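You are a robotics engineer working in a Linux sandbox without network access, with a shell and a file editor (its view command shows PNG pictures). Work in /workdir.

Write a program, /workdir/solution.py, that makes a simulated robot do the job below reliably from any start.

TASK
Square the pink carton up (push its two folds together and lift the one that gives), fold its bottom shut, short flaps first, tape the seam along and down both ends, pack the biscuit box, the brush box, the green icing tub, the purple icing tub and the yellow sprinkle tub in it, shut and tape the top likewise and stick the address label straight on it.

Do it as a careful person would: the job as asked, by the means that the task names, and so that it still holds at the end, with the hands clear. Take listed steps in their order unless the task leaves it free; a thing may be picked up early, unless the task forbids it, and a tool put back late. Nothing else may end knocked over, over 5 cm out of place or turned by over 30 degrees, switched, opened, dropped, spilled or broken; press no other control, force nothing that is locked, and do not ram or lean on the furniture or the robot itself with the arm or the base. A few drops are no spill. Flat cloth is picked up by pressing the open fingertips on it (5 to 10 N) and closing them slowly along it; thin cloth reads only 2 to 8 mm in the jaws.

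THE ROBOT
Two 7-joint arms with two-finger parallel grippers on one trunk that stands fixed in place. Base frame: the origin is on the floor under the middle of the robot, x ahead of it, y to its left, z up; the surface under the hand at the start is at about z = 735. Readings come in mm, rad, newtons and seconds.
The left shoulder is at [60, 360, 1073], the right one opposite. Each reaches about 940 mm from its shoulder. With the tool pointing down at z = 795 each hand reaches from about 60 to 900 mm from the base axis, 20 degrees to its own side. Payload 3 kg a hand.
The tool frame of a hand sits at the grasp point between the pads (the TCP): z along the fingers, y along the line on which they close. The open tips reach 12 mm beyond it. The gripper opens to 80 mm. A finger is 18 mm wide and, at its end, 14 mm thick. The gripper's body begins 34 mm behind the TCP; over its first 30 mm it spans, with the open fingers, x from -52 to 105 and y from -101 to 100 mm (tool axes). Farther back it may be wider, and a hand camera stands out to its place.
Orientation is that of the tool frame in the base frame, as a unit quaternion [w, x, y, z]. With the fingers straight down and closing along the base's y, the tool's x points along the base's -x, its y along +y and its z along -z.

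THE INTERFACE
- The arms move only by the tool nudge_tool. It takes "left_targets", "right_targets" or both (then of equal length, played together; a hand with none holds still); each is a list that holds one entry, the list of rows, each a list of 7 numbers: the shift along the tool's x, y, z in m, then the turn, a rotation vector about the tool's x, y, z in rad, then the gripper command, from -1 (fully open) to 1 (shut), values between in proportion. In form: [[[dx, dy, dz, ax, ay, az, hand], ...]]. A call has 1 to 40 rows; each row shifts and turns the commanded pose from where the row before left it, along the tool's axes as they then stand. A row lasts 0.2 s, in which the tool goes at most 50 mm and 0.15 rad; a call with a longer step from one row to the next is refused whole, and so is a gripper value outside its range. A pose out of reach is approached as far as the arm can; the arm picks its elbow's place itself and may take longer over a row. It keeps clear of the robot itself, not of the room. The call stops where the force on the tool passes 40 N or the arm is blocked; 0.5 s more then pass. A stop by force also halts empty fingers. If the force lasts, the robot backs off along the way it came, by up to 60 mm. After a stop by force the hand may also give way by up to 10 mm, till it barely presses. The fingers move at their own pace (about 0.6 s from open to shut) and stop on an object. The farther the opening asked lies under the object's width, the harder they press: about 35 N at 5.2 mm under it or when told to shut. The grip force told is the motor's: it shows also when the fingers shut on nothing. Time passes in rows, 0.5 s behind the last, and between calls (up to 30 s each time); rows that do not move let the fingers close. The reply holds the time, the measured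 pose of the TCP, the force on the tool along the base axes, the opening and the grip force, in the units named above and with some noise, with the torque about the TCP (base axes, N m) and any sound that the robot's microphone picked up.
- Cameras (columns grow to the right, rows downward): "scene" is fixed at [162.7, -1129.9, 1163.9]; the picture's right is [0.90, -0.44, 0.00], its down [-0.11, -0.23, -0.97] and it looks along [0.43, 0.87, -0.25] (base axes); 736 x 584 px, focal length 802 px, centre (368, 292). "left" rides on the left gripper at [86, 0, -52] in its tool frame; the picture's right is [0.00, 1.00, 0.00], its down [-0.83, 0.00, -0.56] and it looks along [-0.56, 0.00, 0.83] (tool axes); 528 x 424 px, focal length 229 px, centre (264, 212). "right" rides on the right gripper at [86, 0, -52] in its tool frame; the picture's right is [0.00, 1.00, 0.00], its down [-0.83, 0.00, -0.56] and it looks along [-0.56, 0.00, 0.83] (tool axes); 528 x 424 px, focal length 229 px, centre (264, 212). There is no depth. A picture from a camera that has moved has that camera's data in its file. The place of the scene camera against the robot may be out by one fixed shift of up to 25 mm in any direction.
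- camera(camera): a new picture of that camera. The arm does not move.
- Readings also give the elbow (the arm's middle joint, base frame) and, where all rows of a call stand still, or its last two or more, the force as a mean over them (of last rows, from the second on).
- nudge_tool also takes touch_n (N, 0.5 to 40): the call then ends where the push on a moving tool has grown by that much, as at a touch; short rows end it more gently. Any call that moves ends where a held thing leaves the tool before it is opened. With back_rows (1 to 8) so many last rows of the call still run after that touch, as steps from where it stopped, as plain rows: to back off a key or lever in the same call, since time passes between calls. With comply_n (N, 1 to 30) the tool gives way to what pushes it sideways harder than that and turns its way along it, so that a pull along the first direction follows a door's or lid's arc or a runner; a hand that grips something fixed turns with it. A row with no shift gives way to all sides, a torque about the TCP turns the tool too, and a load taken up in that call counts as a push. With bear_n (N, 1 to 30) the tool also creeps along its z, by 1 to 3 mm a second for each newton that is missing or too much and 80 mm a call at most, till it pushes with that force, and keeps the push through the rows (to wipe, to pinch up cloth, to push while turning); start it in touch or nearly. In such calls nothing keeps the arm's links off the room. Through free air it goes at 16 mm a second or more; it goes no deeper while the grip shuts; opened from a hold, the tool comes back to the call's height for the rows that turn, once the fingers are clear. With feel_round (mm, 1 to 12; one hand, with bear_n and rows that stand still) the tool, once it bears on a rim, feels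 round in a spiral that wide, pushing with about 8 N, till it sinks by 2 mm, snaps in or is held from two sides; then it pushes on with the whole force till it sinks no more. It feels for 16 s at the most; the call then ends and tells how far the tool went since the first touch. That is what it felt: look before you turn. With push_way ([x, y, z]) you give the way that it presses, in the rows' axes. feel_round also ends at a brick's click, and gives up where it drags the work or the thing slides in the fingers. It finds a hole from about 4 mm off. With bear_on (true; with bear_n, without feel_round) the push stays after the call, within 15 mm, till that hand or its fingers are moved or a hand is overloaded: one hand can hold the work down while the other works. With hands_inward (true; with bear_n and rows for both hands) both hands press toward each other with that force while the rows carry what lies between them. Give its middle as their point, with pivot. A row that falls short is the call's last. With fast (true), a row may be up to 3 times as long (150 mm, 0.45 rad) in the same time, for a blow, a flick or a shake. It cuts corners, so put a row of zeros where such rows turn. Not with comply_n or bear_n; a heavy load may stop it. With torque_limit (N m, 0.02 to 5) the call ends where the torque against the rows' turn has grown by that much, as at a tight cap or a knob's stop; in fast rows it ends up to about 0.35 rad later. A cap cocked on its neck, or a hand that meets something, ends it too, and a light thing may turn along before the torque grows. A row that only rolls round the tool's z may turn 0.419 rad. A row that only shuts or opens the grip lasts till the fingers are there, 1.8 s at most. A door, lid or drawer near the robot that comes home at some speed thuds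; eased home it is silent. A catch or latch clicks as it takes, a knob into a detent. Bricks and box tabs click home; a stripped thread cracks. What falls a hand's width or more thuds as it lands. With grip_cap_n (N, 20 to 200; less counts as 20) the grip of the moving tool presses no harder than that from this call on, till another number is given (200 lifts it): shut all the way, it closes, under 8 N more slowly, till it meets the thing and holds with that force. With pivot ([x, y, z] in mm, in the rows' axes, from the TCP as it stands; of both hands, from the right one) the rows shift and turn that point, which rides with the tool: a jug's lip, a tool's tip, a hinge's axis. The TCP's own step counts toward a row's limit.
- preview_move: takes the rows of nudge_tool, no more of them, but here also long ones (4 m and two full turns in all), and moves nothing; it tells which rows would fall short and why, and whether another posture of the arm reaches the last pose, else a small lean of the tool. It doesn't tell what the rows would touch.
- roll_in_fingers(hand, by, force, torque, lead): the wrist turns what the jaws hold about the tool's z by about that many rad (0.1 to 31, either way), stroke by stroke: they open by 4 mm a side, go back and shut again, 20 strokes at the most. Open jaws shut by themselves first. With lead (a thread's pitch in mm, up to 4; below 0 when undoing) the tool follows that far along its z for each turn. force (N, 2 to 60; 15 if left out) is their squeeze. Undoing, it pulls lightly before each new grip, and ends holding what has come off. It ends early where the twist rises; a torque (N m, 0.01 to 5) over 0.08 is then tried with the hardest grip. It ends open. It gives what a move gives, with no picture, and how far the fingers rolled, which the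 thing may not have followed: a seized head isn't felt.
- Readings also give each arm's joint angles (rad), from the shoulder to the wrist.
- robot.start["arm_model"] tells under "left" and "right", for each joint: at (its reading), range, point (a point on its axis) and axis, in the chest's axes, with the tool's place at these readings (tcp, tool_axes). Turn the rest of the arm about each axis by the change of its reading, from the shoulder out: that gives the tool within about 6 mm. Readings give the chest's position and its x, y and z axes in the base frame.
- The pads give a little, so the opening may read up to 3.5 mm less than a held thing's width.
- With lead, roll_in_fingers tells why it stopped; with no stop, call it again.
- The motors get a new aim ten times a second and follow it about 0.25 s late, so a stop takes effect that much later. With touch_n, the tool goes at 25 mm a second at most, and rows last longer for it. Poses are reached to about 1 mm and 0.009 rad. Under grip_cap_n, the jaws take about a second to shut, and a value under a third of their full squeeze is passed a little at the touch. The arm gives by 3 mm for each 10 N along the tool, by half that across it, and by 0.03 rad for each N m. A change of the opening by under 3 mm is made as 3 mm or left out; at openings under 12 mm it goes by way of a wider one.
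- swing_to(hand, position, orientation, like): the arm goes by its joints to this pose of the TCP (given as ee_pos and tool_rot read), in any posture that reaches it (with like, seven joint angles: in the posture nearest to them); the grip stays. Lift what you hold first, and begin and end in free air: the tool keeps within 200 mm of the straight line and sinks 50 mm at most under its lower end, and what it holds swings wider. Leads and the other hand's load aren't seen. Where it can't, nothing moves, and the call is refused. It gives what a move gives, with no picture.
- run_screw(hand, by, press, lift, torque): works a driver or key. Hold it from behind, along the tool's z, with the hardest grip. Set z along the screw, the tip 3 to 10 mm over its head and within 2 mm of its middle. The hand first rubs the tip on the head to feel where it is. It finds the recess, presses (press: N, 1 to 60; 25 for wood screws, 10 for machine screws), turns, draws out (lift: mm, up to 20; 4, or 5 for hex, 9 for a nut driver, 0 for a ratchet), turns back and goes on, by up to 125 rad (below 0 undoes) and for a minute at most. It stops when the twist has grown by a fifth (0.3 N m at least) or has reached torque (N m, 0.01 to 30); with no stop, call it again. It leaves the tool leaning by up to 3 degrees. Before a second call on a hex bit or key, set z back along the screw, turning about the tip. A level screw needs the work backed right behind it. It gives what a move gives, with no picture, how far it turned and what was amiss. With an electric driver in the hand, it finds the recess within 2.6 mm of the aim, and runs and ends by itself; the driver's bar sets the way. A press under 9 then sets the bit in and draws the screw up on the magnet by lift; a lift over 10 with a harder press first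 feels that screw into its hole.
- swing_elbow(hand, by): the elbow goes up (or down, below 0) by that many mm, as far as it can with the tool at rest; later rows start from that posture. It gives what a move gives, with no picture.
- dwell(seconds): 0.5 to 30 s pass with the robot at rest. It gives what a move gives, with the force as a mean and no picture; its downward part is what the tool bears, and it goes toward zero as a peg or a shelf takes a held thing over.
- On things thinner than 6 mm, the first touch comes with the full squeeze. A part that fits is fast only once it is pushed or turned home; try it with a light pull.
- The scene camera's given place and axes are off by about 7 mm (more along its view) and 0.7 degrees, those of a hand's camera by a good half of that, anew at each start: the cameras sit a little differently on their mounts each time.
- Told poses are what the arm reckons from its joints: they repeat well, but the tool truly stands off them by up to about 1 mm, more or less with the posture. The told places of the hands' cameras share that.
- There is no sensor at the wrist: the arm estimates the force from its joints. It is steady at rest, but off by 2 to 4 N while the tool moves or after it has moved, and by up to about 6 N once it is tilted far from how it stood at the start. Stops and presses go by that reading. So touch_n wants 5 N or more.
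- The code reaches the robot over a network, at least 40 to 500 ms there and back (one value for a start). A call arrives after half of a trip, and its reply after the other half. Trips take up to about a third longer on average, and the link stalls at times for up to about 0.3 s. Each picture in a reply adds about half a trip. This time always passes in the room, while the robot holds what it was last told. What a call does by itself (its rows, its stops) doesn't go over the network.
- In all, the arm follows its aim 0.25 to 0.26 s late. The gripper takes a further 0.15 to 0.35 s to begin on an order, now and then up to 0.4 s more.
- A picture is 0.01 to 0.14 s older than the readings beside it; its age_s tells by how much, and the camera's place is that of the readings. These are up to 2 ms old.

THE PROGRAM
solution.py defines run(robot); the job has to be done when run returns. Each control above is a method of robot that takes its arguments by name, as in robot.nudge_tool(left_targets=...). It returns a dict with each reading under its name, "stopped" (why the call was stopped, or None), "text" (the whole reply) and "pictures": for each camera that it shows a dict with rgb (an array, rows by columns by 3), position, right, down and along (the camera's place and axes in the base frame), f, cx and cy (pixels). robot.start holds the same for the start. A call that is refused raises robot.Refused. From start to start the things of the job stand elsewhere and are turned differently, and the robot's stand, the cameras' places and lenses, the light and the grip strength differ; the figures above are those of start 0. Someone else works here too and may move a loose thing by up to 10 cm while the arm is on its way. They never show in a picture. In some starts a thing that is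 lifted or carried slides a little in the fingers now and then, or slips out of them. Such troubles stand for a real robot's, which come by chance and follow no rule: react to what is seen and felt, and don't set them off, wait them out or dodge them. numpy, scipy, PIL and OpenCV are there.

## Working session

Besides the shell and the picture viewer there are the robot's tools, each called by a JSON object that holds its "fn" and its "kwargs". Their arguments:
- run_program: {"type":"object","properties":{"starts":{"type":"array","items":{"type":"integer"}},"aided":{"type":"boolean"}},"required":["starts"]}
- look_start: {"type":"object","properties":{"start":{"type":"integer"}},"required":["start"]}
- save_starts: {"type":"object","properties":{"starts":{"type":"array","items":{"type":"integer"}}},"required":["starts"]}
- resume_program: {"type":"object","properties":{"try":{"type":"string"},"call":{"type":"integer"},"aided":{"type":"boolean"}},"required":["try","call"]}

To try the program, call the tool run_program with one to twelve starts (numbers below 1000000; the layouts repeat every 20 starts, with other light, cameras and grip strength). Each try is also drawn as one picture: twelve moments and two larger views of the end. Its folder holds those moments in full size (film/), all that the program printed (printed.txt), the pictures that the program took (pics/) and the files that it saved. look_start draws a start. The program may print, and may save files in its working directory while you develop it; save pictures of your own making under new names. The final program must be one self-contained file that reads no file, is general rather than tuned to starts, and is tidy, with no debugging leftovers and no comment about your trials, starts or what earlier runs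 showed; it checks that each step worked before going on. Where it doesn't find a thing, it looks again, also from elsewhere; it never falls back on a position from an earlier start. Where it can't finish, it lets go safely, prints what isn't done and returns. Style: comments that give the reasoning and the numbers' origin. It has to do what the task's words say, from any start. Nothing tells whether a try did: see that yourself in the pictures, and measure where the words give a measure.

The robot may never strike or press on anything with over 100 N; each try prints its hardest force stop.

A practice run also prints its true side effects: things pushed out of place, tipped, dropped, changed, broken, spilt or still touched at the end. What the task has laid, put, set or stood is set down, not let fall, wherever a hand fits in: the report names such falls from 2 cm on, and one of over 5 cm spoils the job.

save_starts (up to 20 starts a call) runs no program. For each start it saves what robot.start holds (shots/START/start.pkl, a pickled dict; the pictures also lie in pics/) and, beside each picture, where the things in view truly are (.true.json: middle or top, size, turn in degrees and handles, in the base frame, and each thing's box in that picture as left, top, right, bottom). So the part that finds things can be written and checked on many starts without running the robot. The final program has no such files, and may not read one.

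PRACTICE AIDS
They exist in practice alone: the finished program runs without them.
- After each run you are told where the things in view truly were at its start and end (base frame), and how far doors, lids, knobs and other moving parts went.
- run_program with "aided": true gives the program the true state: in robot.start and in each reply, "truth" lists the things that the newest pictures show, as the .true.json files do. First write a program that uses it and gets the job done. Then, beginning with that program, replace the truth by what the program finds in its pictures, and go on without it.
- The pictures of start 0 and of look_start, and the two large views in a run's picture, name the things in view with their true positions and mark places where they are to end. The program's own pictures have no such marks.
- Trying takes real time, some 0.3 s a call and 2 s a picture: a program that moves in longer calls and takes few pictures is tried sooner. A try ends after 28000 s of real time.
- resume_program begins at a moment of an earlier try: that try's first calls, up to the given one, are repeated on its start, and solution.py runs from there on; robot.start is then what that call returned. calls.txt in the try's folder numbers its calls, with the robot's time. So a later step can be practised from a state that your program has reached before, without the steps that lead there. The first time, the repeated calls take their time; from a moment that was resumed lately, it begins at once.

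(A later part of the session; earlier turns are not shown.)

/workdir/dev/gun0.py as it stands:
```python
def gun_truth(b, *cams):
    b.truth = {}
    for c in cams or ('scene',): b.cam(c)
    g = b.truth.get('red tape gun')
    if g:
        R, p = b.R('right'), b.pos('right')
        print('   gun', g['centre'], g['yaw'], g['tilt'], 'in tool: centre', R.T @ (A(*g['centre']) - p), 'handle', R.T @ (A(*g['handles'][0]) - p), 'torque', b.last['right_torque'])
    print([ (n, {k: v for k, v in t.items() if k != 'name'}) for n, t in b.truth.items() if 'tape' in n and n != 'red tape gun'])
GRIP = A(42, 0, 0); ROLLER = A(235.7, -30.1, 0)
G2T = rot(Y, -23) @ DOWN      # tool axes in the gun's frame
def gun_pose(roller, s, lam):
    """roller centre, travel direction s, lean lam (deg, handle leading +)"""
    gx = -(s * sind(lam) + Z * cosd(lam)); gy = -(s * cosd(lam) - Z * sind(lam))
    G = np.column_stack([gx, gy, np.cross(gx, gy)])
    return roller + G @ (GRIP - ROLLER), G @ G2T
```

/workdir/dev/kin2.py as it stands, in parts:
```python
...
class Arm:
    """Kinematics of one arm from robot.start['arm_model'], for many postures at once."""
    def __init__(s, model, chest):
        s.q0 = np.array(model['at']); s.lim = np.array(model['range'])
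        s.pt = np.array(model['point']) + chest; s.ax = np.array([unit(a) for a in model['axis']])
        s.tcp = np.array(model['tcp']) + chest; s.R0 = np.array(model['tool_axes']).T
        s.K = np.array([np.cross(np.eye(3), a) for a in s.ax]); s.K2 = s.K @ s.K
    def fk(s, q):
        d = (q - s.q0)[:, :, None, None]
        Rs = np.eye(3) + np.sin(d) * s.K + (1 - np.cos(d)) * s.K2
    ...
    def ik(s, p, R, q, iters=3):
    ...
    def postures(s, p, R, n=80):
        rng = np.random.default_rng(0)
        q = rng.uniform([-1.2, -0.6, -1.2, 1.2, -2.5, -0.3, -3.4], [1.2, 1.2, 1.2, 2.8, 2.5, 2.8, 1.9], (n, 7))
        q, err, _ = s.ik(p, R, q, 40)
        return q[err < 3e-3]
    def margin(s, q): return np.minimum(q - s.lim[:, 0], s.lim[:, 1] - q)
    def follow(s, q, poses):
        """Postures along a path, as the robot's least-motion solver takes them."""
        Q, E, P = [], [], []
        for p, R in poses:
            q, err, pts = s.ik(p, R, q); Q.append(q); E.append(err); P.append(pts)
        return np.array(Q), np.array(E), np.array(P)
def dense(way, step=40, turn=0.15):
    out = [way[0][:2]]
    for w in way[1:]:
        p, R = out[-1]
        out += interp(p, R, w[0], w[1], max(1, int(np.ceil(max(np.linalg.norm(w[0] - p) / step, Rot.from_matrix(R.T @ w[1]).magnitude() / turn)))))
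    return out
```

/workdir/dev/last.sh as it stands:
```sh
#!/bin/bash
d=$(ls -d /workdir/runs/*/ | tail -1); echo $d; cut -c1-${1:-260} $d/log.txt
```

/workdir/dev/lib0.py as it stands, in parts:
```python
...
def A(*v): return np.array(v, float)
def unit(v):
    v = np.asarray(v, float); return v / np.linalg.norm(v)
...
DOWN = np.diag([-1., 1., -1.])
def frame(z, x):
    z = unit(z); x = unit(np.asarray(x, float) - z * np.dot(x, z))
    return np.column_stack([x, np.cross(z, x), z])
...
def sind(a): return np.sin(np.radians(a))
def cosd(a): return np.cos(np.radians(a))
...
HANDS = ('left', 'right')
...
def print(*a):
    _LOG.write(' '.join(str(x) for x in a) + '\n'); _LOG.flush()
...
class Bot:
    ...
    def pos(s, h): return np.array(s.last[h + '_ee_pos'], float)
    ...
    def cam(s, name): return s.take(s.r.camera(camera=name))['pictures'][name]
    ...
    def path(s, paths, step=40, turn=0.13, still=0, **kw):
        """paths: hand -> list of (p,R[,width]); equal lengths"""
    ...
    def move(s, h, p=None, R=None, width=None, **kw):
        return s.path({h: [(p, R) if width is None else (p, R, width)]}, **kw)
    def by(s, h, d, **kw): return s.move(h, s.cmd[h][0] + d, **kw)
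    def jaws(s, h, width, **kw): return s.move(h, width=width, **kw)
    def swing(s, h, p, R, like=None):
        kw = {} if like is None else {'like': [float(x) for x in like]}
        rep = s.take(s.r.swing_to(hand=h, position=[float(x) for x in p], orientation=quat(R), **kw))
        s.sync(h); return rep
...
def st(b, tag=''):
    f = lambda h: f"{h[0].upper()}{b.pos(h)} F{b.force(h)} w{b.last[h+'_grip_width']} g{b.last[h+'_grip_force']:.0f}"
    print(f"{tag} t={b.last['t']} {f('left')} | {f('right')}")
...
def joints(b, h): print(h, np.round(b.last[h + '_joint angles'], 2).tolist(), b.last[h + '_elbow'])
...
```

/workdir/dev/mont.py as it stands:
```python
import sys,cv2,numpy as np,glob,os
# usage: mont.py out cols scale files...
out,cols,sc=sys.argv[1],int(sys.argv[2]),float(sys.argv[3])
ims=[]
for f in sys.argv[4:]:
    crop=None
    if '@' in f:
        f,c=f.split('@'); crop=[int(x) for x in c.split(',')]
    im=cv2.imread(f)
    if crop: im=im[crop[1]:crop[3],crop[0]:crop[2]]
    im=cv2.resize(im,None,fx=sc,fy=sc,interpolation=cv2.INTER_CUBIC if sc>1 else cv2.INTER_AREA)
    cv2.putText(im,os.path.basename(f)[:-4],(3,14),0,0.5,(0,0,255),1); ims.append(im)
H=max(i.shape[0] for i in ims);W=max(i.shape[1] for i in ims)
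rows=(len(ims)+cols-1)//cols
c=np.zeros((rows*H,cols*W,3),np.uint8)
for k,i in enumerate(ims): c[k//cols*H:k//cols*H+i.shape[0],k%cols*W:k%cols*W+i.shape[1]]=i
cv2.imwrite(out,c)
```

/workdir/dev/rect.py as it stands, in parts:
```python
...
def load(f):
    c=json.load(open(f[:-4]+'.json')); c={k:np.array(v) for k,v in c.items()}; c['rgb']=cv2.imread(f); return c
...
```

```bash
cd /workdir; cat > dev/plan0.py <<'E'
def ready(b, h, way, width=None, verbose=True):
    """swing to way[0] in the posture that suits the whole way"""
    if not hasattr(b, 'arm'):
        b.arm = {k: Arm(b.r.start['arm_model'][k] if 'arm_model' in b.r.start else MODEL[k], A(0, 0, 1073)) for k in HANDS}
    k = b.arm[h]; P = dense(way); now = np.array(b.last[h + '_joint angles'])
    q = k.postures(*P[0]); q1, e, _ = k.ik(*P[0], now[None], 40)
    if e[0] < 3e-3: q = np.vstack([q1, q])
    Q, E, pts = k.follow(q, P)
    sc = k.margin(Q.reshape(-1, 7)).reshape(Q.shape).min((0, 2)) - 10 * np.maximum(E.max(0) - 0.01, 0)
    sc = np.minimum(sc, (pts[:, :, 3, 2].min(0) - 1100) / 300)
    side = 1 if h == 'left' else -1
    sc = np.minimum(sc, ((side * pts[:, :, 3, 1]).min(0) - 130) / 200)
    if h == 'left': sc = np.minimum(sc, (470 - pts[:, :, 3:, 1].max((0, 2))) / 200)
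    tot = np.minimum(sc, 0.35) - 0.03 * np.linalg.norm(q - now, axis=1)
    i = np.argmax(tot)
    print('ready', h, 'score %.2f' % sc[i], np.round(q[i], 2).tolist(), '->', np.round(Q[-1, i], 2).tolist())
    if width is not None: b.jaws(h, width)
    b.swing(h, *P[0], like=q[i]); b.cmd[h] = P[0] if False else b.cmd[h]
def box_truth(b, cams=('scene',), up=False):
    b.truth = {}
    for c in cams: b.cam(c)
    T = b.truth; c = T['pink carton']; a = A(cosd(c['yaw']), sind(c['yaw']), 0)
    th = [T[n]['now'] for n in T if n.endswith(('left wall', 'right wall'))] + [180 - T[n]['now'] for n in T if n.endswith('back wall')]
    n = np.cross(Z, a) * (-1 if up else 1)
    C = A(*c['centre']) + n * (1.5 + 75 * sind(th[0])) + a * 75 * cosd(th[0]) + Z * 50.5
    print('box', C, c['yaw'], c['tilt'], ' '.join(f"{''.join(w[0] for w in n.split()[2:])}={t['now']:.1f}" for n, t in sorted(T.items()) if 'now' in t and n.startswith('pink')))
    if a[1] > 0: a = -a
    return C, a, np.cross(Z, a)
HOME = {'left': (A(480, 280, 1120), DOWN), 'right': (A(480, -280, 1120), DOWN)}
E
python - <<'E'
import pickle
S=pickle.load(open('/workdir/shots/4/start.pkl','rb'))
open('/workdir/dev/model0.py','w').write('MODEL = '+repr(S['arm_model'])+'\n')
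E
cat > dev/b.sh <<'E'
#!/bin/bash
cd /workdir; cat dev/lib0.py dev/kin2.py dev/gun0.py dev/model0.py dev/plan0.py dev/$1.py > solution.py
E
chmod +x dev/b.sh
cat > dev/e8.py <<'E'
def run(robot):
    b = Bot(robot); print(robot.start.keys())
    b.path({h: [(b.pos(h) - b.R(h)[:, 2] * 30, None), (b.pos(h) - b.R(h)[:, 2] * 30 + Z * 220, None)] for h in HANDS})
    for h in HANDS: ready(b, h, [HOME[h]])
    C, a, n = box_truth(b)
    # turn it by the right short flap
    C2, a2 = A(470, 0, C[2]), -Y
    grip = lambda C, a, z: (C + a * 106 + Z * z, frame(-Z, np.cross(a, Z)))
    ready(b, 'right', [grip(C, a, 150), grip(C, a, 58), grip(C2, a2, 58)], 40)
    b.move('right', *grip(C, a, 58), step=20); b.jaws('right', 0, still=4); st(b)
    way = [grip(C + (C2 - C) * k / 6, unit(a + (a2 - a) * k / 6), 59) for k in range(7)]
    b.path({'right': way}, step=8, turn=0.04); st(b)
    b.jaws('right', 40, still=3); b.by('right', Z * 120)
    ready(b, 'right', [HOME['right']], 0)
    C, a, n = box_truth(b)
    # splay the long flaps
    def tip(d, ang, r, lean, dz=0):
        R = frame(-Z * cosd(lean) - d * sind(lean), d)
        return C + d * 75 + r * (Z * cosd(ang) + d * sind(ang)) + Z * dz - R @ A(9, 0, 12.4), R
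    ways = {}
    for h, d in (('left', n), ('right', -n)):
        ways[h] = [tip(d, -6, 55, 15, 110), tip(d, -6, 55, 15)] + [tip(d, k, 55, 15) for k in range(10, 91, 10)]
        ready(b, h, ways[h])
    b.path({h: ways[h][1:2] for h in HANDS}, step=15); st(b)
    for i in (5, 8, 11):
        b.path({h: ways[h][i - 3:i] for h in HANDS}, step=6, still=2); st(b); box_truth(b)
    b.path({h: ways[h][:4:-1] + [(ways[h][5][0] + Z * 60, None)] for h in HANDS}, step=10); st(b); box_truth(b)
E
dev/b.sh e8; tail -3 runs/014_start4/calls.txt
```

```text
37 57.1 s camera
38 59.3 s nudge_tool
39 59.5 s camera
```

{"fn": "resume_program", "kwargs": {"try": "runs/014_start4", "call": 38, "aided": true}}

```text
start 4: the program ran to its end; ended at 109 s after 25 calls; force stops 0; side effects: none; picture: runs/016_start4/film.png
truly, at the start (base frame, mm): pink carton middle [505.0, 48.0, 737.0], turned -88.0 degrees; biscuit box middle [765.0, 119.0, 752.0], turned -30.0 degrees; pink carton inside top [460.0, 46.0, 813.0], turned -88.0 degrees; brush box middle [735.0, -85.0, 745.0], turned -105.0 degrees; green icing tub middle [747.0, -213.0, 753.0], turned -69.0 degrees; purple icing tub middle [537.0, 416.0, 753.0], turned -84.0 degrees; yellow sprinkle tub middle [409.0, 281.0, 753.0], turned -60.0 degrees; address label middle [744.0, 262.0, 810.0], turned -62.0 degrees; pink carton back top flap middle [600.0, -98.0, 746.0], turned to 0.0 degrees (shut 90.0, open 0.0); pink carton right top flap middle [597.0, -128.0, 739.0], turned to -0.0 degrees (shut 90.0, open 0.0); pink carton back wall middle [511.0, -102.0, 746.0], turned to 178.0 degrees (shut 90.0, open 0.0); pink carton right wall middle [513.0, -132.0, 739.0], turned to 2.0 degrees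 (shut 90.0, open 0.0); pink carton back bottom flap middle [423.0, -106.0, 746.0], turned to 0.0 degrees (shut 90.0, open 0.0); pink carton right bottom flap middle [428.0, -136.0, 739.0], turned to -0.0 degrees (shut 90.0, open 0.0); pink carton front top flap middle [594.0, 52.0, 737.0], turned to 0.0 degrees (shut 90.0, open 0.0); red tape gun middle [541.0, -348.0, 764.0], turned 9.0 degrees
truly, at the end (base frame, mm): pink carton middle [378.0, -2.0, 861.0], turned -81.0 degrees; biscuit box middle [765.0, 119.0, 752.0], turned -30.0 degrees; pink carton inside top [454.0, 9.0, 906.0], turned -81.0 degrees; brush box middle [735.0, -85.0, 745.0], turned -105.0 degrees; green icing tub middle [747.0, -213.0, 753.0], turned -69.0 degrees; purple icing tub middle [537.0, 416.0, 753.0], turned -84.0 degrees; yellow sprinkle tub middle [409.0, 281.0, 753.0], turned -60.0 degrees; address label middle [744.0, 262.0, 810.0], turned -62.0 degrees; pink carton back bottom flap middle [559.0, 4.0, 938.0], turned to -47.6 degrees (shut 90.0, open 0.0); pink carton front bottom flap middle [350.0, -6.0, 938.0], turned to -46.9 degrees (shut 90.0, open 0.0); pink carton back wall middle [531.0, 0.0, 861.0], turned to 98.1 degrees (shut 90.0, open 0.0); pink carton left bottom flap middle [439.0, 104.0, 946.0], turned to 0.0 degrees (shut 90.0, open 0.0); pink carton right bottom flap middle [470.0, -107.0, 946.0], turned to -0.3 degrees (shut 90.0, open 0.0); pink carton left wall middle [439.0, 104.0, 861.0], turned to 81.9 degrees (shut 90.0, open 0.0); pink carton right wall middle [470.0, -107.0, 861.0], turned to 81.9 degrees (shut 90.0, open 0.0); pink carton back top flap middle [531.0, -1.0, 773.0], turned to 0.3 degrees (shut 90.0, open 0.0)
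truly, parts that move: pink carton back top flap turns from 90 (shut) to 0 (open) degrees: 0 at the start, 0 to 0.7 on the way, 0.3 at the end; pink carton right top flap turns from 90 (shut) to 0 (open) degrees: -0 at the start, -0 to -0 on the way, -0 at the end; pink carton back wall turns from 90 (shut) to 0 (open) degrees: 178 at the start, 56.7 to 178 on the way, 98.1 at the end; pink carton right wall turns from 90 (shut) to 0 (open) degrees: 2 at the start, 2 to 123.3 on the way, 81.9 at the end; pink carton back bottom flap turns from 90 (shut) to 0 (open) degrees: 0 at the start, -91.9 to 0 on the way, -47.6 at the end; pink carton right bottom flap turns from 90 (shut) to 0 (open) degrees: -0 at the start, -0.3 to -0 on the way, -0.3 at the end; pink carton front top flap turns from 90 (shut) to 0 (open) degrees: 0 at the start, -0.1 to 0.3 on the way, 0.3 at the end; pink carton left wall turns from 90 (shut) to 0 (open) degrees: 2 at the start, 2 to 123.3 on the way, 81.9 at the end
```

```bash
cd /workdir; dev/last.sh 400
```

```text
/workdir/runs/016_start4/
dict_keys(['stopped', 'text', 't', 'left_ee_pos', 'left_tool_rot', 'left_contact_force', 'left_mean force', 'left_torque', 'left_grip_width', 'left_grip_force', 'left_joint angles', 'left_elbow', 'right_ee_pos', 'right_tool_rot', 'right_contact_force', 'right_mean force', 'right_torque', 'right_grip_width', 'right_grip_force', 'right_joint angles', 'right_elbow', "left joints allow a turn about th
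ready left score 0.45 [2.36, 0.62, -2.32, 2.34, 0.46, 1.29, -0.2] -> [2.36, 0.62, -2.32, 2.34, 0.46, 1.29, -0.2]
ready right score 0.69 [0.97, -0.53, -0.68, 2.35, -0.34, 1.24, 0.48] -> [0.97, -0.53, -0.68, 2.35, -0.34, 1.24, 0.48]
box [445.1 -24.1 911.5] -131.0 90 bbf=0.0 bw=94.1 fbf=0.0 lbf=0.0 lw=85.9 rbf=-0.0 rtf=-0.0 rw=85.9
ready right score 0.38 [0.96, -0.43, -0.26, 2.53, -0.13, 1.04, 1.5] -> [1.02, -0.06, -0.46, 2.42, -0.04, 0.78, 0.58]
 t=78.0 L[ 480.   279.7 1119.6] F[-0.5  0.9 -0.9] w0.0 g19 | R[ 376.4 -103.9  969.9] F[-0.1 -2.   0.9] w3.1 g24
 t=83.3 L[ 479.9  279.7 1119.6] F[ 0.1  0.5 -1.2] w0.0 g19 | R[ 470.8 -106.5  971. ] F[ 2.2 -2.4  0.7] w3.1 g24
ready right score 0.68 [0.79, -0.47, -0.53, 2.35, -0.25, 1.21, 0.4] -> [0.79, -0.47, -0.53, 2.35, -0.25, 1.21, 0.4]
box [454.5  -0.6 911.5] -81.0 90 bbf=0.0 bw=98.9 fbf=0.0 lbf=0.0 lw=81.1 rbf=-0.3 rtf=-0.0 rw=81.1
ready left score 0.37 [1.01, 0.21, -0.46, 1.74, 0.26, 1.42, -2.5] -> [0.91, 0.53, -0.43, 1.73, 0.4, 1.17, -2.68]
ready right score 0.34 [1.47, -0.37, -0.58, 2.4, -0.48, 0.92, 1.02] -> [1.47, -0.15, -0.59, 2.69, -0.62, 0.45, 1.26]
 t=97.5 L[516.7   9.6 979.2] F[-0.9 -0.8  0.2] w0.0 g19 | R[391.8 -10.6 980.4] F[ 0.2 -1.7  0.6] w0.0 g18
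 t=99.9 L[548.2  13.3 972.9] F[-6.3 -0.3  3.2] w0.0 g19 | R[360.9 -14.6 974.9] F[ 7.1 -1.3  3.7] w0.0 g18
box [454.5  -2.7 911.5] -82.0 90 bbf=-29.2 btf=0.4 bw=97.9 fbf=-28.1 ftf=0.1 lbf=0.0 lw=82.1 rbf=-0.3 rw=82.1
 t=102.5 L[569.1  17.6 954.7] F[-4.2 -0.9  5.1] w0.0 g19 | R[339.8 -17.5 955.9] F[ 3.  -0.5  5.3] w0.0 g18
box [454.5  -2.7 911.5] -82.0 90 bbf=-60.5 btf=0.4 bw=97.9 fbf=-58.7 ftf=0.1 lbf=0.0 lw=82.1 rbf=-0.3 rw=82.1
 t=105.0 L[577.3  18.5 926.8] F[ 0.7 -1.4  5.2] w0.0 g19 | R[332.  -19.2 927.5] F[ 1.5 -2.2  3.2] w0.0 g19
box [454.5  -1.9 911.5] -82.0 90 bbf=-91.9 btf=0.7 bw=98.1 fbf=-90.6 ftf=-0.1 lbf=0.0 lw=81.9 rbf=-0.3 rw=81.9
 t=108.2 L[ 557.9   16.  1026.9] F[ 1.3 -0.5 -0.2] w0.0 g19 | R[ 351.7  -17.2 1028.8] F[1.6 0.2 1. ] w0.0 g18
box [454.5  -0.6 911.5] -81.0 90 bbf=-47.6 btf=0.3 bw=98.1 fbf=-46.9 ftf=0.3 lbf=0.0 lw=81.9 rbf=-0.3 rw=81.9
```

```bash
cd /workdir; cat > dev/e9.py <<'E'
def flap_pose(hinge, d, phi, r, lean):
    """closed fingertip on the outer face of a flap folded inward by phi; d points outward; r = radius of inner edge"""
    R = frame(-Z * cosd(lean) - d * sind(lean), d)
    along = Z * cosd(phi) - d * sind(phi); nrm = d * cosd(phi) + Z * sind(phi)
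    if phi < lean:
        return hinge + along * 76 + nrm * 2 - R @ A(-9, 0, 12.4 - (76 - r)), R
    if phi < 90 - lean:
        return hinge + along * r + nrm * 1.5 - R @ A(-9, 0, 12.4), R
    return hinge + along * (r - 18) + nrm * 1.5 - R @ A(9, 0, 12.4), R
def run(robot):
    b = Bot(robot)
    b.path({h: [(b.pos(h) + Z * 80, None)] for h in HANDS})
    for h in HANDS: ready(b, h, [HOME[h]])
    C, a, n = box_truth(b)
    print(C, a, n)
    ways = {}
    for h, d in (('left', -a), ('right', a)):
        H = C + d * 105 - Z * 3
        w = [flap_pose(H, d, phi, r, 12) for phi, r in ((0, 58), (15, 58), (30, 56), (45, 54), (60, 52), (75, 50), (90, 50), (105, 50), (120, 52), (135, 54))]
        ways[h] = [(w[0][0] + d * 12 + Z * 90, w[0][1]), (w[0][0] + d * 12, w[0][1])] + w
        ready(b, h, ways[h])
    b.path({h: ways[h][1:2] for h in HANDS}, step=15); st(b)
    for i in (6, 9, 12):
        b.path({h: ways[h][i - (4 if i == 6 else 3):i] for h in HANDS}, step=6, still=2); st(b); box_truth(b)
    b.path({h: [(ways[h][-1][0] + Z * 150, None)] for h in HANDS}, step=10); st(b); box_truth(b)
    for h in HANDS: ready(b, h, [HOME[h]])
    C, a, n = box_truth(b)
    for h, d in (('left', n), ('right', -n)):
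        H = C + d * 75
        w = [flap_pose(H, d, phi, r, 22) for phi, r in ((-50, 60), (-35, 60), (-20, 60), (0, 60), (21, 60), (35, 55), (50, 48), (65, 42), (78, 40), (89, 40))]
        ways[h] = [(w[0][0] + d * 12 + Z * 110, w[0][1]), (w[0][0] + d * 12, w[0][1])] + w
        ready(b, h, ways[h])
    b.path({h: ways[h][1:2] for h in HANDS}, step=15); st(b)
    for i in (6, 9, 12):
        b.path({h: ways[h][i - (4 if i == 6 else 3):i] for h in HANDS}, step=6, still=2); st(b); box_truth(b)
    b.path({h: [(ways[h][-1][0] + Z * 50 + d * 30, None), (ways[h][-1][0] + Z * 150 + d * 60, None)] for h, d in (('left', n), ('right', -n))}, step=10); st(b); box_truth(b)
    for h in HANDS: ready(b, h, [HOME[h]])
E
dev/b.sh e9; tail -3 runs/016_start4/calls.txt
```

```text
61 105.1 s camera
62 108.2 s nudge_tool
63 108.4 s camera
```

{"fn": "resume_program", "kwargs": {"try": "runs/016_start4", "call": 62, "aided": true}}

```text
start 4: the program ran to its end; ended at 165 s after 31 calls; force stops 4, the hardest at 52 N; side effects: none; picture: runs/017_start4/film.png
truly, at the start (base frame, mm): pink carton middle [505.0, 48.0, 737.0], turned -88.0 degrees; biscuit box middle [765.0, 119.0, 752.0], turned -30.0 degrees; pink carton inside top [460.0, 46.0, 813.0], turned -88.0 degrees; brush box middle [735.0, -85.0, 745.0], turned -105.0 degrees; green icing tub middle [747.0, -213.0, 753.0], turned -69.0 degrees; purple icing tub middle [537.0, 416.0, 753.0], turned -84.0 degrees; yellow sprinkle tub middle [409.0, 281.0, 753.0], turned -60.0 degrees; address label middle [744.0, 262.0, 810.0], turned -62.0 degrees; pink carton back top flap middle [600.0, -98.0, 746.0], turned to 0.0 degrees (shut 90.0, open 0.0); pink carton right top flap middle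 [597.0, -128.0, 739.0], turned to -0.0 degrees (shut 90.0, open 0.0); pink carton back wall middle [511.0, -102.0, 746.0], turned to 178.0 degrees (shut 90.0, open 0.0); pink carton right wall middle [513.0, -132.0, 739.0], turned to 2.0 degrees (shut 90.0, open 0.0); pink carton back bottom flap middle [423.0, -106.0, 746.0], turned to 0.0 degrees (shut 90.0, open 0.0); pink carton right bottom flap middle [428.0, -136.0, 739.0], turned to -0.0 degrees (shut 90.0, open 0.0); pink carton front top flap middle [594.0, 52.0, 737.0], turned to 0.0 degrees (shut 90.0, open 0.0); red tape gun middle [541.0, -348.0, 764.0], turned 9.0 degrees
truly, at the end (base frame, mm): pink carton middle [359.0, 5.0, 861.0], turned -55.0 degrees; biscuit box middle [765.0, 119.0, 752.0], turned -30.0 degrees; brush box middle [735.0, -85.0, 745.0], turned -105.0 degrees; green icing tub middle [747.0, -213.0, 753.0], turned -69.0 degrees; address label middle [744.0, 262.0, 810.0], turned -62.0 degrees; pink carton right bottom flap middle [496.0, -90.0, 944.0], turned to 18.5 degrees (shut 90.0, open 0.0); pink carton left bottom flap middle [369.0, 62.0, 945.0], turned to 18.2 degrees (shut 90.0, open 0.0); pink carton right wall middle [493.0, -101.0, 861.0], turned to 39.3 degrees (shut 90.0, open 0.0); pink carton back bottom flap middle [524.0, -20.0, 943.0], turned to -35.3 degrees (shut 90.0, open 0.0); pink carton left wall middle [372.0, 74.0, 861.0], turned to 39.3 degrees (shut 90.0, open 0.0); pink carton front bottom flap middle [341.0, -8.0, 944.0], turned to -34.6 degrees (shut 90.0, open 0.0); pink carton back wall middle [506.0, -32.0, 861.0], turned to 140.7 degrees (shut 90.0, open 0.0); red tape gun middle [541.0, -348.0, 764.0], turned 9.0 degrees; pink carton right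 top flap middle [493.0, -102.0, 777.0], turned to -1.3 degrees (shut 90.0, open 0.0); pink carton left top flap middle [372.0, 74.0, 777.0], turned to 0.0 degrees (shut 90.0, open 0.0); pink carton back top flap middle [506.0, -33.0, 773.0], turned to 1.3 degrees (shut 90.0, open 0.0)
truly, parts that move: pink carton back top flap turns from 90 (shut) to 0 (open) degrees: 0 at the start, -0.7 to 1.5 on the way, 1.3 at the end; pink carton right top flap turns from 90 (shut) to 0 (open) degrees: -0 at the start, -1.3 to -0 on the way, -1.3 at the end; pink carton back wall turns from 90 (shut) to 0 (open) degrees: 178 at the start, 94.1 to 178 on the way, 140.7 at the end; pink carton right wall turns from 90 (shut) to 0 (open) degrees: 2 at the start, 2 to 85.9 on the way, 39.3 at the end; pink carton back bottom flap turns from 90 (shut) to 0 (open) degrees: 0 at the start, -91.7 to 0 on the way, -35.3 at the end; pink carton right bottom flap turns from 90 (shut) to 0 (open) degrees: -0 at the start, -0.3 to 49.3 on the way, 18.5 at the end; pink carton front top flap turns from 90 (shut) to 0 (open) degrees: 0 at the start, -1.4 to 0.2 on the way, -0.6 at the end; pink carton left wall turns from 90 (shut) to 0 (open) degrees: 85.9 at the start, 2 to 85.9 on the way, 39.3 at the end
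```

```bash
cd /workdir; dev/last.sh 300; tail -1 $(ls -d runs/*/ | tail -1)calls.txt
```

```text
/workdir/runs/017_start4/
ready left score 0.49 [0.21, -0.4, -0.02, 2.36, -0.01, 1.18, 0.19] -> [0.21, -0.4, -0.02, 2.36, -0.01, 1.18, 0.19]
ready right score 0.70 [1.21, -0.65, -0.85, 2.33, -0.49, 1.31, 0.61] -> [1.21, -0.65, -0.85, 2.33, -0.49, 1.31, 0.61]
box [455.5  -2.4 911.5] -82.0 90 bbf=-47.5 bw=98.5 fbf=-46.9 lbf=0.0 ltf=0.0 lw=81.5 rbf=-0.3 rtf=-0.0 rw=81.5
[455.5  -2.4 911.5] [ 0.1 -1.   0. ] [ 1.   0.1 -0. ]
ready left score 0.40 [0.64, -0.37, -0.12, 2.51, 0.16, 0.88, -1.0] -> [0.73, 0.07, -0.09, 2.54, 0.39, 0.41, -1.14]
ready right score 0.55 [1.76, -0.73, -1.18, 2.35, -0.56, 1.07, -0.79] -> [2.31, -0.59, -1.81, 2.43, -0.69, 0.6, -0.69]
 t=123.2 L[437.5 123.  977.1] F[-0.3  0.4  0.8] w0.0 g19 | R[ 472.9 -128.1  977.8] F[ 1.6 -0.5  2.8] w0.0 g18
 t=126.3 L[444.2  75.9 960.6] F[-2.3  2.   6.5] w0.0 g19 | R[467.5 -81.4 961.4] F[ 2.8 -1.9  5.9] w0.0 g17
box [453.2  -6.  911.5] -56.0 90 bbf=-47.2 btf=-0.1 bw=123.1 fbf=-46.6 ftf=0.1 lbf=27.9 ltf=0.0 lw=57.0 rbf=32.7 rtf=-0.0 rw=56.9
   >> stopped in row 8 (right hand): the force on the tool passed its limit at 45 N (the readings are from after the stop); the commanded pose is now the measured one
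 t=128.7 L[448.8  66.2 946.4] F[-1.5  2.8  4.5] w0.0 g19 | R[471.  -70.5 949.5] F[ 2.  -5.   5.4] w0.3 g1
box [457.2  -4.1 911.5] -55.0 90 bbf=-47.6 btf=1.5 bw=124.9 fbf=-46.8 ftf=-1.4 lbf=49.3 ltf=0.0 lw=55.0 rbf=49.3 rtf=-0.0 rw=55.0
   >> stopped in row 4 (right hand): the force on the tool passed its limit at 52 N (the readings are from after the stop); the commanded pose is now the measured one
 t=130.3 L[450.9  64.8 946.8] F[-0.5 -0.6  5.8] w0.0 g19 | R[474.9 -69.5 951. ] F[ 2.7 -5.4  8.5] w0.3 g1
box [460.2  -6.7 911.5] -55.0 90 bbf=-47.6 btf=1.1 bw=126.1 fbf=-46.8 ftf=-1.0 lbf=48.1 ltf=0.0 lw=53.8 rbf=48.4 rtf=-0.0 rw=53.8
 t=133.4 L[ 445.8   68.2 1045.9] F[ 0.2 -0.8 -1.1] w0.0 g19 | R[ 463.7  -73.9 1044.7] F[-0.8  0.6  0.6] w0.0 g0
box [458.1  -2.3 911.5] -53.0 90 bbf=-47.3 btf=0.8 bw=124.1 fbf=-46.6 ftf=-0.6 lbf=24.7 ltf=0.0 lw=55.9 rbf=24.9 rtf=-0.0 rw=55.9
ready left score 0.50 [0.2, -0.4, -0.01, 2.36, -0.01, 1.18, 0.19] -> [0.2, -0.4, -0.01, 2.36, -0.01, 1.18, 0.19]
ready right score 0.70 [1.19, -0.64, -0.84, 2.33, -0.48, 1.3, 0.6] -> [1.19, -0.64, -0.84, 2.33, -0.48, 1.3, 0.6]
box [458.1  -2.3 911.5] -53.0 90 bbf=-47.3 btf=0.8 bw=124.1 fbf=-46.6 lbf=24.7 ltf=0.0 lw=55.9 rbf=24.9 rtf=-0.0 rw=55.9
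ready left score 0.75 [0.1, 0.25, 0.31, 1.77, 0.26, 1.34, -2.18] -> [0.19, 0.29, 0.38, 2.1, 0.32, 0.94, -2.14]
ready right score 0.12 [1.35, -0.81, -0.6, 2.82, -0.74, 0.77, 0.66] -> [1.73, -0.03, -1.04, 2.67, -0.35, 0.11, 0.38]
 t=147.2 L[581.4  90.  952.4] F[-0.1  0.2 -0.4] w0.0 g19 | R[335.8 -95.2 952. ] F[ 1.6 -0.2  0.9] w0.0 g0
 t=151.2 L[525.7  48.7 980.9] F[ 1.4 -0.5 -2.3] w0.0 g18 | R[390.7 -52.6 980.6] F[-1.5 -1.3  1.6] w0.0 g0
box [457.7  -1.3 913.5] -37.0 90 bbf=-19.7 btf=0.7 bw=147.2 fbf=-19.4 ftf=-0.4 lbf=23.1 ltf=0.0 lw=32.8 rbf=23.4 rtf=-0.0 rw=32.8
   >> stopped in row 11 (right hand): the force on the tool passed its limit at 51 N (the readings are from after the stop); the commanded pose is now the measured one
 t=154.2 L[508.1  36.7 969.8] F[2.2 1.4 0.4] w0.0 g19 | R[413.2 -33.1 970.3] F[-0.2 -1.2  4.5] w0.0 g0
box [459.9  -2.  912.5] -29.0 92 bbf=-27.1 btf=-0.7 bw=177.3 fbf=-29.3 ftf=-1.1 lbf=12.7 ltf=0.0 lw=2.6 rbf=9.4 rtf=-0.0 rw=2.7
   >> stopped in row 5 (right hand): the force on the tool passed its limit at 44 N (the readings are from after the stop); the commanded pose is now the measured one
 t=156.0 L[512.7  39.2 968.1] F[2.  2.8 4.3] w0.0 g19 | R[414.2 -34.8 965.5] F[-2.5 -2.3  6. ] w0.0 g0
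box [462.4   0.9 912.5] -31.0 92 bbf=-28.5 btf=0.3 bw=178.0 fbf=-35.0 ftf=-1.2 lbf=12.2 ltf=0.0 lw=2.0 rbf=8.9 rtf=-1.3 rw=2.0
 t=159.7 L[ 545.    61.5 1077.5] F[-1.2 -1.9 -1.4] w0.0 g19 | R[ 371.   -67.5 1078.1] F[ 2.4 -0.6  0. ] w0.0 g0
box [432.4 -14.4 911.5] -55.0 90 bbf=-35.3 btf=1.3 bw=140.7 fbf=-34.6 ftf=-0.6 lbf=18.2 ltf=0.0 lw=39.3 rbf=18.5 rtf=-1.3 rw=39.3
ready left score 0.69 [-0.46, -0.48, 0.57, 2.35, 0.27, 1.22, -0.04] -> [-0.46, -0.48, 0.57, 2.35, 0.27, 1.22, -0.04]
ready right score 0.70 [1.14, -0.61, -0.81, 2.34, -0.45, 1.28, 0.57] -> [1.14, -0.61, -0.81, 2.34, -0.45, 1.28, 0.57]
93 165.3 s swing_to
```

```bash
cd /workdir; ls runs/017_start4/pics/*.png | tr '\n' ' '; python dev/mont.py v/a.png 3 0.8 $(ls runs/017_start4/pics/*scene.png | tail -10 | head -9)
```

```text
runs/017_start4/pics/086_scene.png runs/017_start4/pics/092_scene.png runs/017_start4/pics/094_scene.png runs/017_start4/pics/096_scene.png runs/017_start4/pics/098_scene.png runs/017_start4/pics/101_scene.png runs/017_start4/pics/107_scene.png runs/017_start4/pics/109_scene.png runs/017_start4/pics/111_scene.png runs/017_start4/pics/113_scene.png 
```

View /workdir/v/a.png

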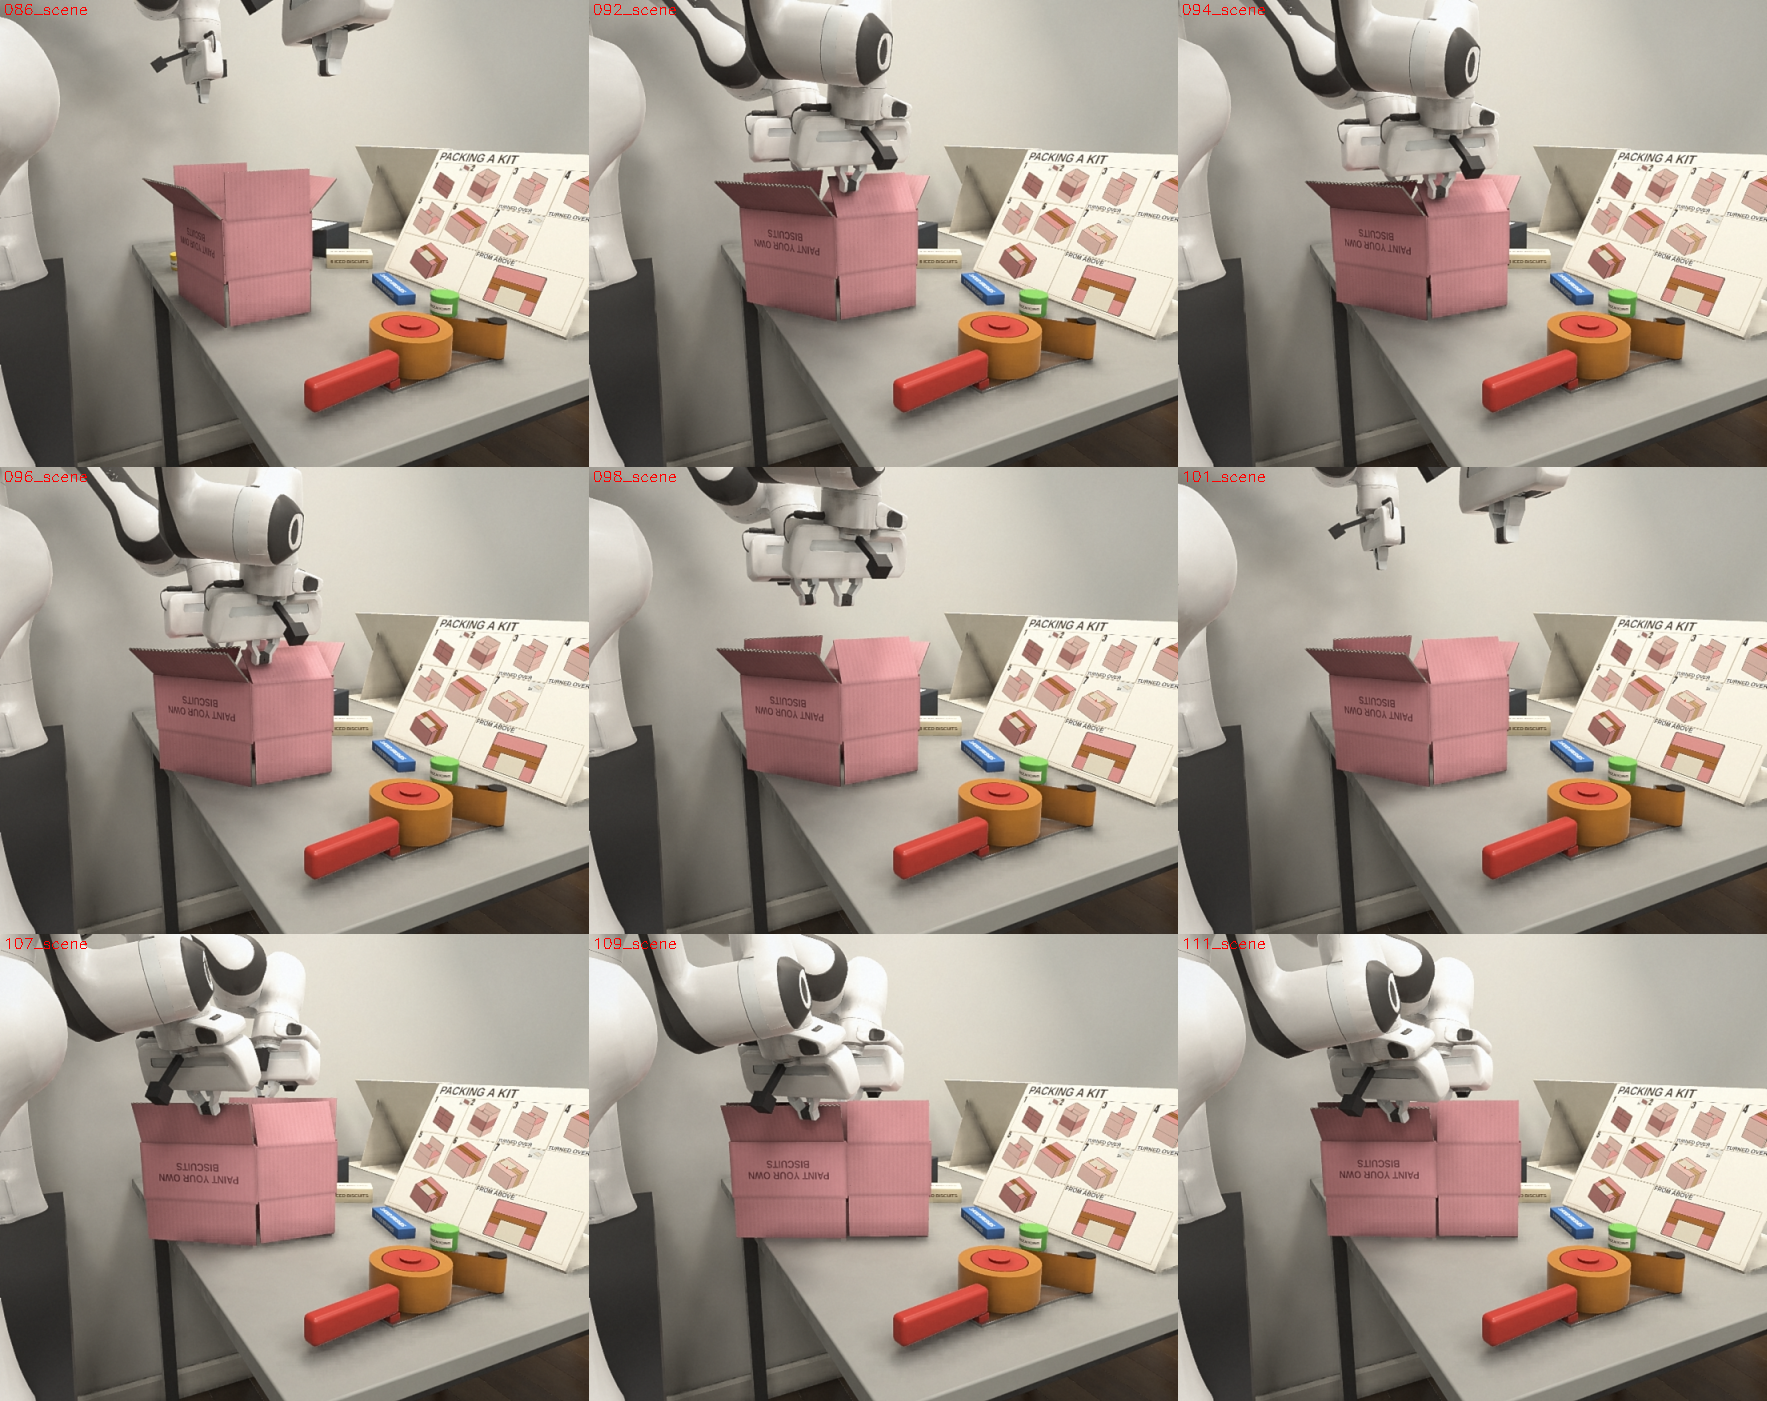

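```bash
cd /workdir; grep -n "" runs/017_start4/calls.txt | sed -n 62,72p; cat > dev/e10.py <<'E'
def run(robot):
    b = Bot(robot)
    C, a, n = A(455.5, -2.4, 1060), A(cosd(-82), sind(-82), 0), A(cosd(8), sind(8), 0)
    pose = lambda d, s, lean=12: (C + d * s, frame(-Z * cosd(lean) - d * sind(lean), d))
    for s in (100, 85, 75, 68, 62, 56, 50):
        b.path({'left': [pose(-a, s)], 'right': [pose(a, s)]}, step=5 if s < 100 else 20, still=2); st(b, s)
    joints(b, 'left'); joints(b, 'right'); b.cam('scene')
E
dev/b.sh e10
```

```text
62:62 108.5 s nudge_tool
63:63 109.5 s nudge_tool
64:64 114.1 s swing_to
65:65 115.6 s swing_to
66:66 115.8 s camera
67:67 118.4 s swing_to
68:68 121.1 s swing_to
69:69 123.2 s nudge_tool
70:70 126.3 s nudge_tool
71:71 126.5 s camera
72:72 128.7 s nudge_tool
```

{"fn": "resume_program", "kwargs": {"try": "runs/017_start4", "call": 68, "aided": true}}

```text
start 4: the program ran to its end; ended at 132 s after 8 calls; force stops 0; side effects: none; picture: runs/018_start4/film.png
truly, at the start (base frame, mm): pink carton middle [505.0, 48.0, 737.0], turned -88.0 degrees; biscuit box middle [765.0, 119.0, 752.0], turned -30.0 degrees; pink carton inside top [460.0, 46.0, 813.0], turned -88.0 degrees; brush box middle [735.0, -85.0, 745.0], turned -105.0 degrees; green icing tub middle [747.0, -213.0, 753.0], turned -69.0 degrees; purple icing tub middle [537.0, 416.0, 753.0], turned -84.0 degrees; yellow sprinkle tub middle [409.0, 281.0, 753.0], turned -60.0 degrees; address label middle [744.0, 262.0, 810.0], turned -62.0 degrees; pink carton back top flap middle [600.0, -98.0, 746.0], turned to 0.0 degrees (shut 90.0, open 0.0); pink carton right top flap middle [597.0, -128.0, 739.0], turned to -0.0 degrees (shut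 90.0, open 0.0); pink carton back wall middle [511.0, -102.0, 746.0], turned to 178.0 degrees (shut 90.0, open 0.0); pink carton right wall middle [513.0, -132.0, 739.0], turned to 2.0 degrees (shut 90.0, open 0.0); pink carton back bottom flap middle [423.0, -106.0, 746.0], turned to 0.0 degrees (shut 90.0, open 0.0); pink carton right bottom flap middle [428.0, -136.0, 739.0], turned to -0.0 degrees (shut 90.0, open 0.0); pink carton front top flap middle [594.0, 52.0, 737.0], turned to 0.0 degrees (shut 90.0, open 0.0); red tape gun middle [541.0, -348.0, 764.0], turned 9.0 degrees
truly, at the end (base frame, mm): pink carton middle [379.0, -2.0, 861.0], turned -82.0 degrees; biscuit box middle [765.0, 119.0, 752.0], turned -30.0 degrees; pink carton inside top [455.0, 9.0, 906.0], turned -82.0 degrees; brush box middle [735.0, -85.0, 745.0], turned -105.0 degrees; green icing tub middle [747.0, -213.0, 753.0], turned -69.0 degrees; yellow sprinkle tub middle [409.0, 281.0, 753.0], turned -60.0 degrees; address label middle [744.0, 262.0, 810.0], turned -62.0 degrees; pink carton left bottom flap middle [440.0, 104.0, 946.0], turned to 0.0 degrees (shut 90.0, open 0.0); pink carton right bottom flap middle [471.0, -108.0, 946.0], turned to -0.3 degrees (shut 90.0, open 0.0); pink carton front bottom flap middle [351.0, -6.0, 938.0], turned to -46.9 degrees (shut 90.0, open 0.0); pink carton back bottom flap middle [560.0, 2.0, 938.0], turned to -47.5 degrees (shut 90.0, open 0.0); pink carton left wall middle [440.0, 104.0, 861.0], turned to 81.5 degrees (shut 90.0, open 0.0); pink carton right wall middle [471.0, -108.0, 861.0], turned to 81.5 degrees (shut 90.0, open 0.0); pink carton back wall middle [532.0, -2.0, 861.0], turned to 98.5 degrees (shut 90.0, open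 0.0); pink carton left top flap middle [440.0, 104.0, 777.0], turned to 0.0 degrees (shut 90.0, open 0.0); pink carton right top flap middle [471.0, -108.0, 777.0], turned to -0.0 degrees (shut 90.0, open 0.0)
truly, parts that move: pink carton back top flap turns from 90 (shut) to 0 (open) degrees: 0 at the start, 0 to 0.4 on the way, 0.4 at the end; pink carton right top flap turns from 90 (shut) to 0 (open) degrees: -0 at the start, -0 to -0 on the way, -0 at the end; pink carton back wall turns from 90 (shut) to 0 (open) degrees: 178 at the start, 98.5 to 178 on the way, 98.5 at the end; pink carton right wall turns from 90 (shut) to 0 (open) degrees: 2 at the start, 2 to 81.5 on the way, 81.5 at the end; pink carton back bottom flap turns from 90 (shut) to 0 (open) degrees: 0 at the start, -47.5 to 0 on the way, -47.5 at the end; pink carton right bottom flap turns from 90 (shut) to 0 (open) degrees: -0 at the start, -0.3 to -0 on the way, -0.3 at the end; pink carton front top flap turns from 90 (shut) to 0 (open) degrees: 0 at the start, 0 to 0 on the way, 0 at the end; pink carton front bottom flap turns from 90 (shut) to 0 (open) degrees: -46.9 at the start, -46.9 to -46.9 on the way, -46.9 at the end
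```

```bash
cd /workdir; dev/last.sh 300; d=$(ls -d runs/*/ | tail -1); python dev/mont.py v/a.png 2 1.3 $(ls $d/pics/*scene.png | tail -1) $(ls $d/film/*.png | tail -1)
```

```text
/workdir/runs/018_start4/
100 t=122.6 L[ 440.9   96.5 1059.6] F[-0.9  0.1 -0.8] w0.0 g19 | R[ 469.5 -101.8 1060.5] F[ 1.7 -1.9  0.2] w0.0 g18
85 t=124.3 L[ 443.9   81.5 1059.7] F[-0.8  0.8 -2.1] w0.0 g18 | R[ 467.5  -86.5 1060.6] F[ 1.7 -0.2  0.7] w0.0 g18
75 t=125.7 L[ 444.4   72.1 1060. ] F[-0.2  0.8 -1.4] w0.0 g19 | R[ 466.3  -76.9 1060.5] F[ 0.5 -2.   0.7] w0.0 g18
68 t=127.2 L[ 445.8   64.9 1060.1] F[ 0.1  0.3 -1.5] w0.0 g19 | R[ 465.3  -70.1 1060.6] F[ 1.2 -0.5  1.7] w0.0 g18
62 t=128.7 L[ 446.3   59.4 1060.1] F[-0.5  0.2 -1.3] w0.0 g19 | R[ 465.1  -64.1 1060.6] F[ 1.2 -2.5  0.7] w0.0 g18
56 t=130.1 L[ 446.6   53.2 1060. ] F[-0.1  0.8 -1. ] w0.0 g19 | R[ 463.8  -58.3 1060.5] F[ 0.5 -1.2  1.9] w0.0 g18
50 t=131.6 L[ 447.9   47.4 1060.3] F[-0.5 -0.7  0.7] w0.0 g19 | R[ 463.   -52.5 1060.6] F[ 2.4 -1.5  0.2] w0.0 g18
left [0.66, -0.2, -0.02, 2.37, 0.2, 0.84, -0.92] [75.1, 350.1, 1398.9]
right [1.95, -0.56, -1.25, 2.29, -0.43, 0.96, -0.75] [187.0, -466.0, 1354.8]
```

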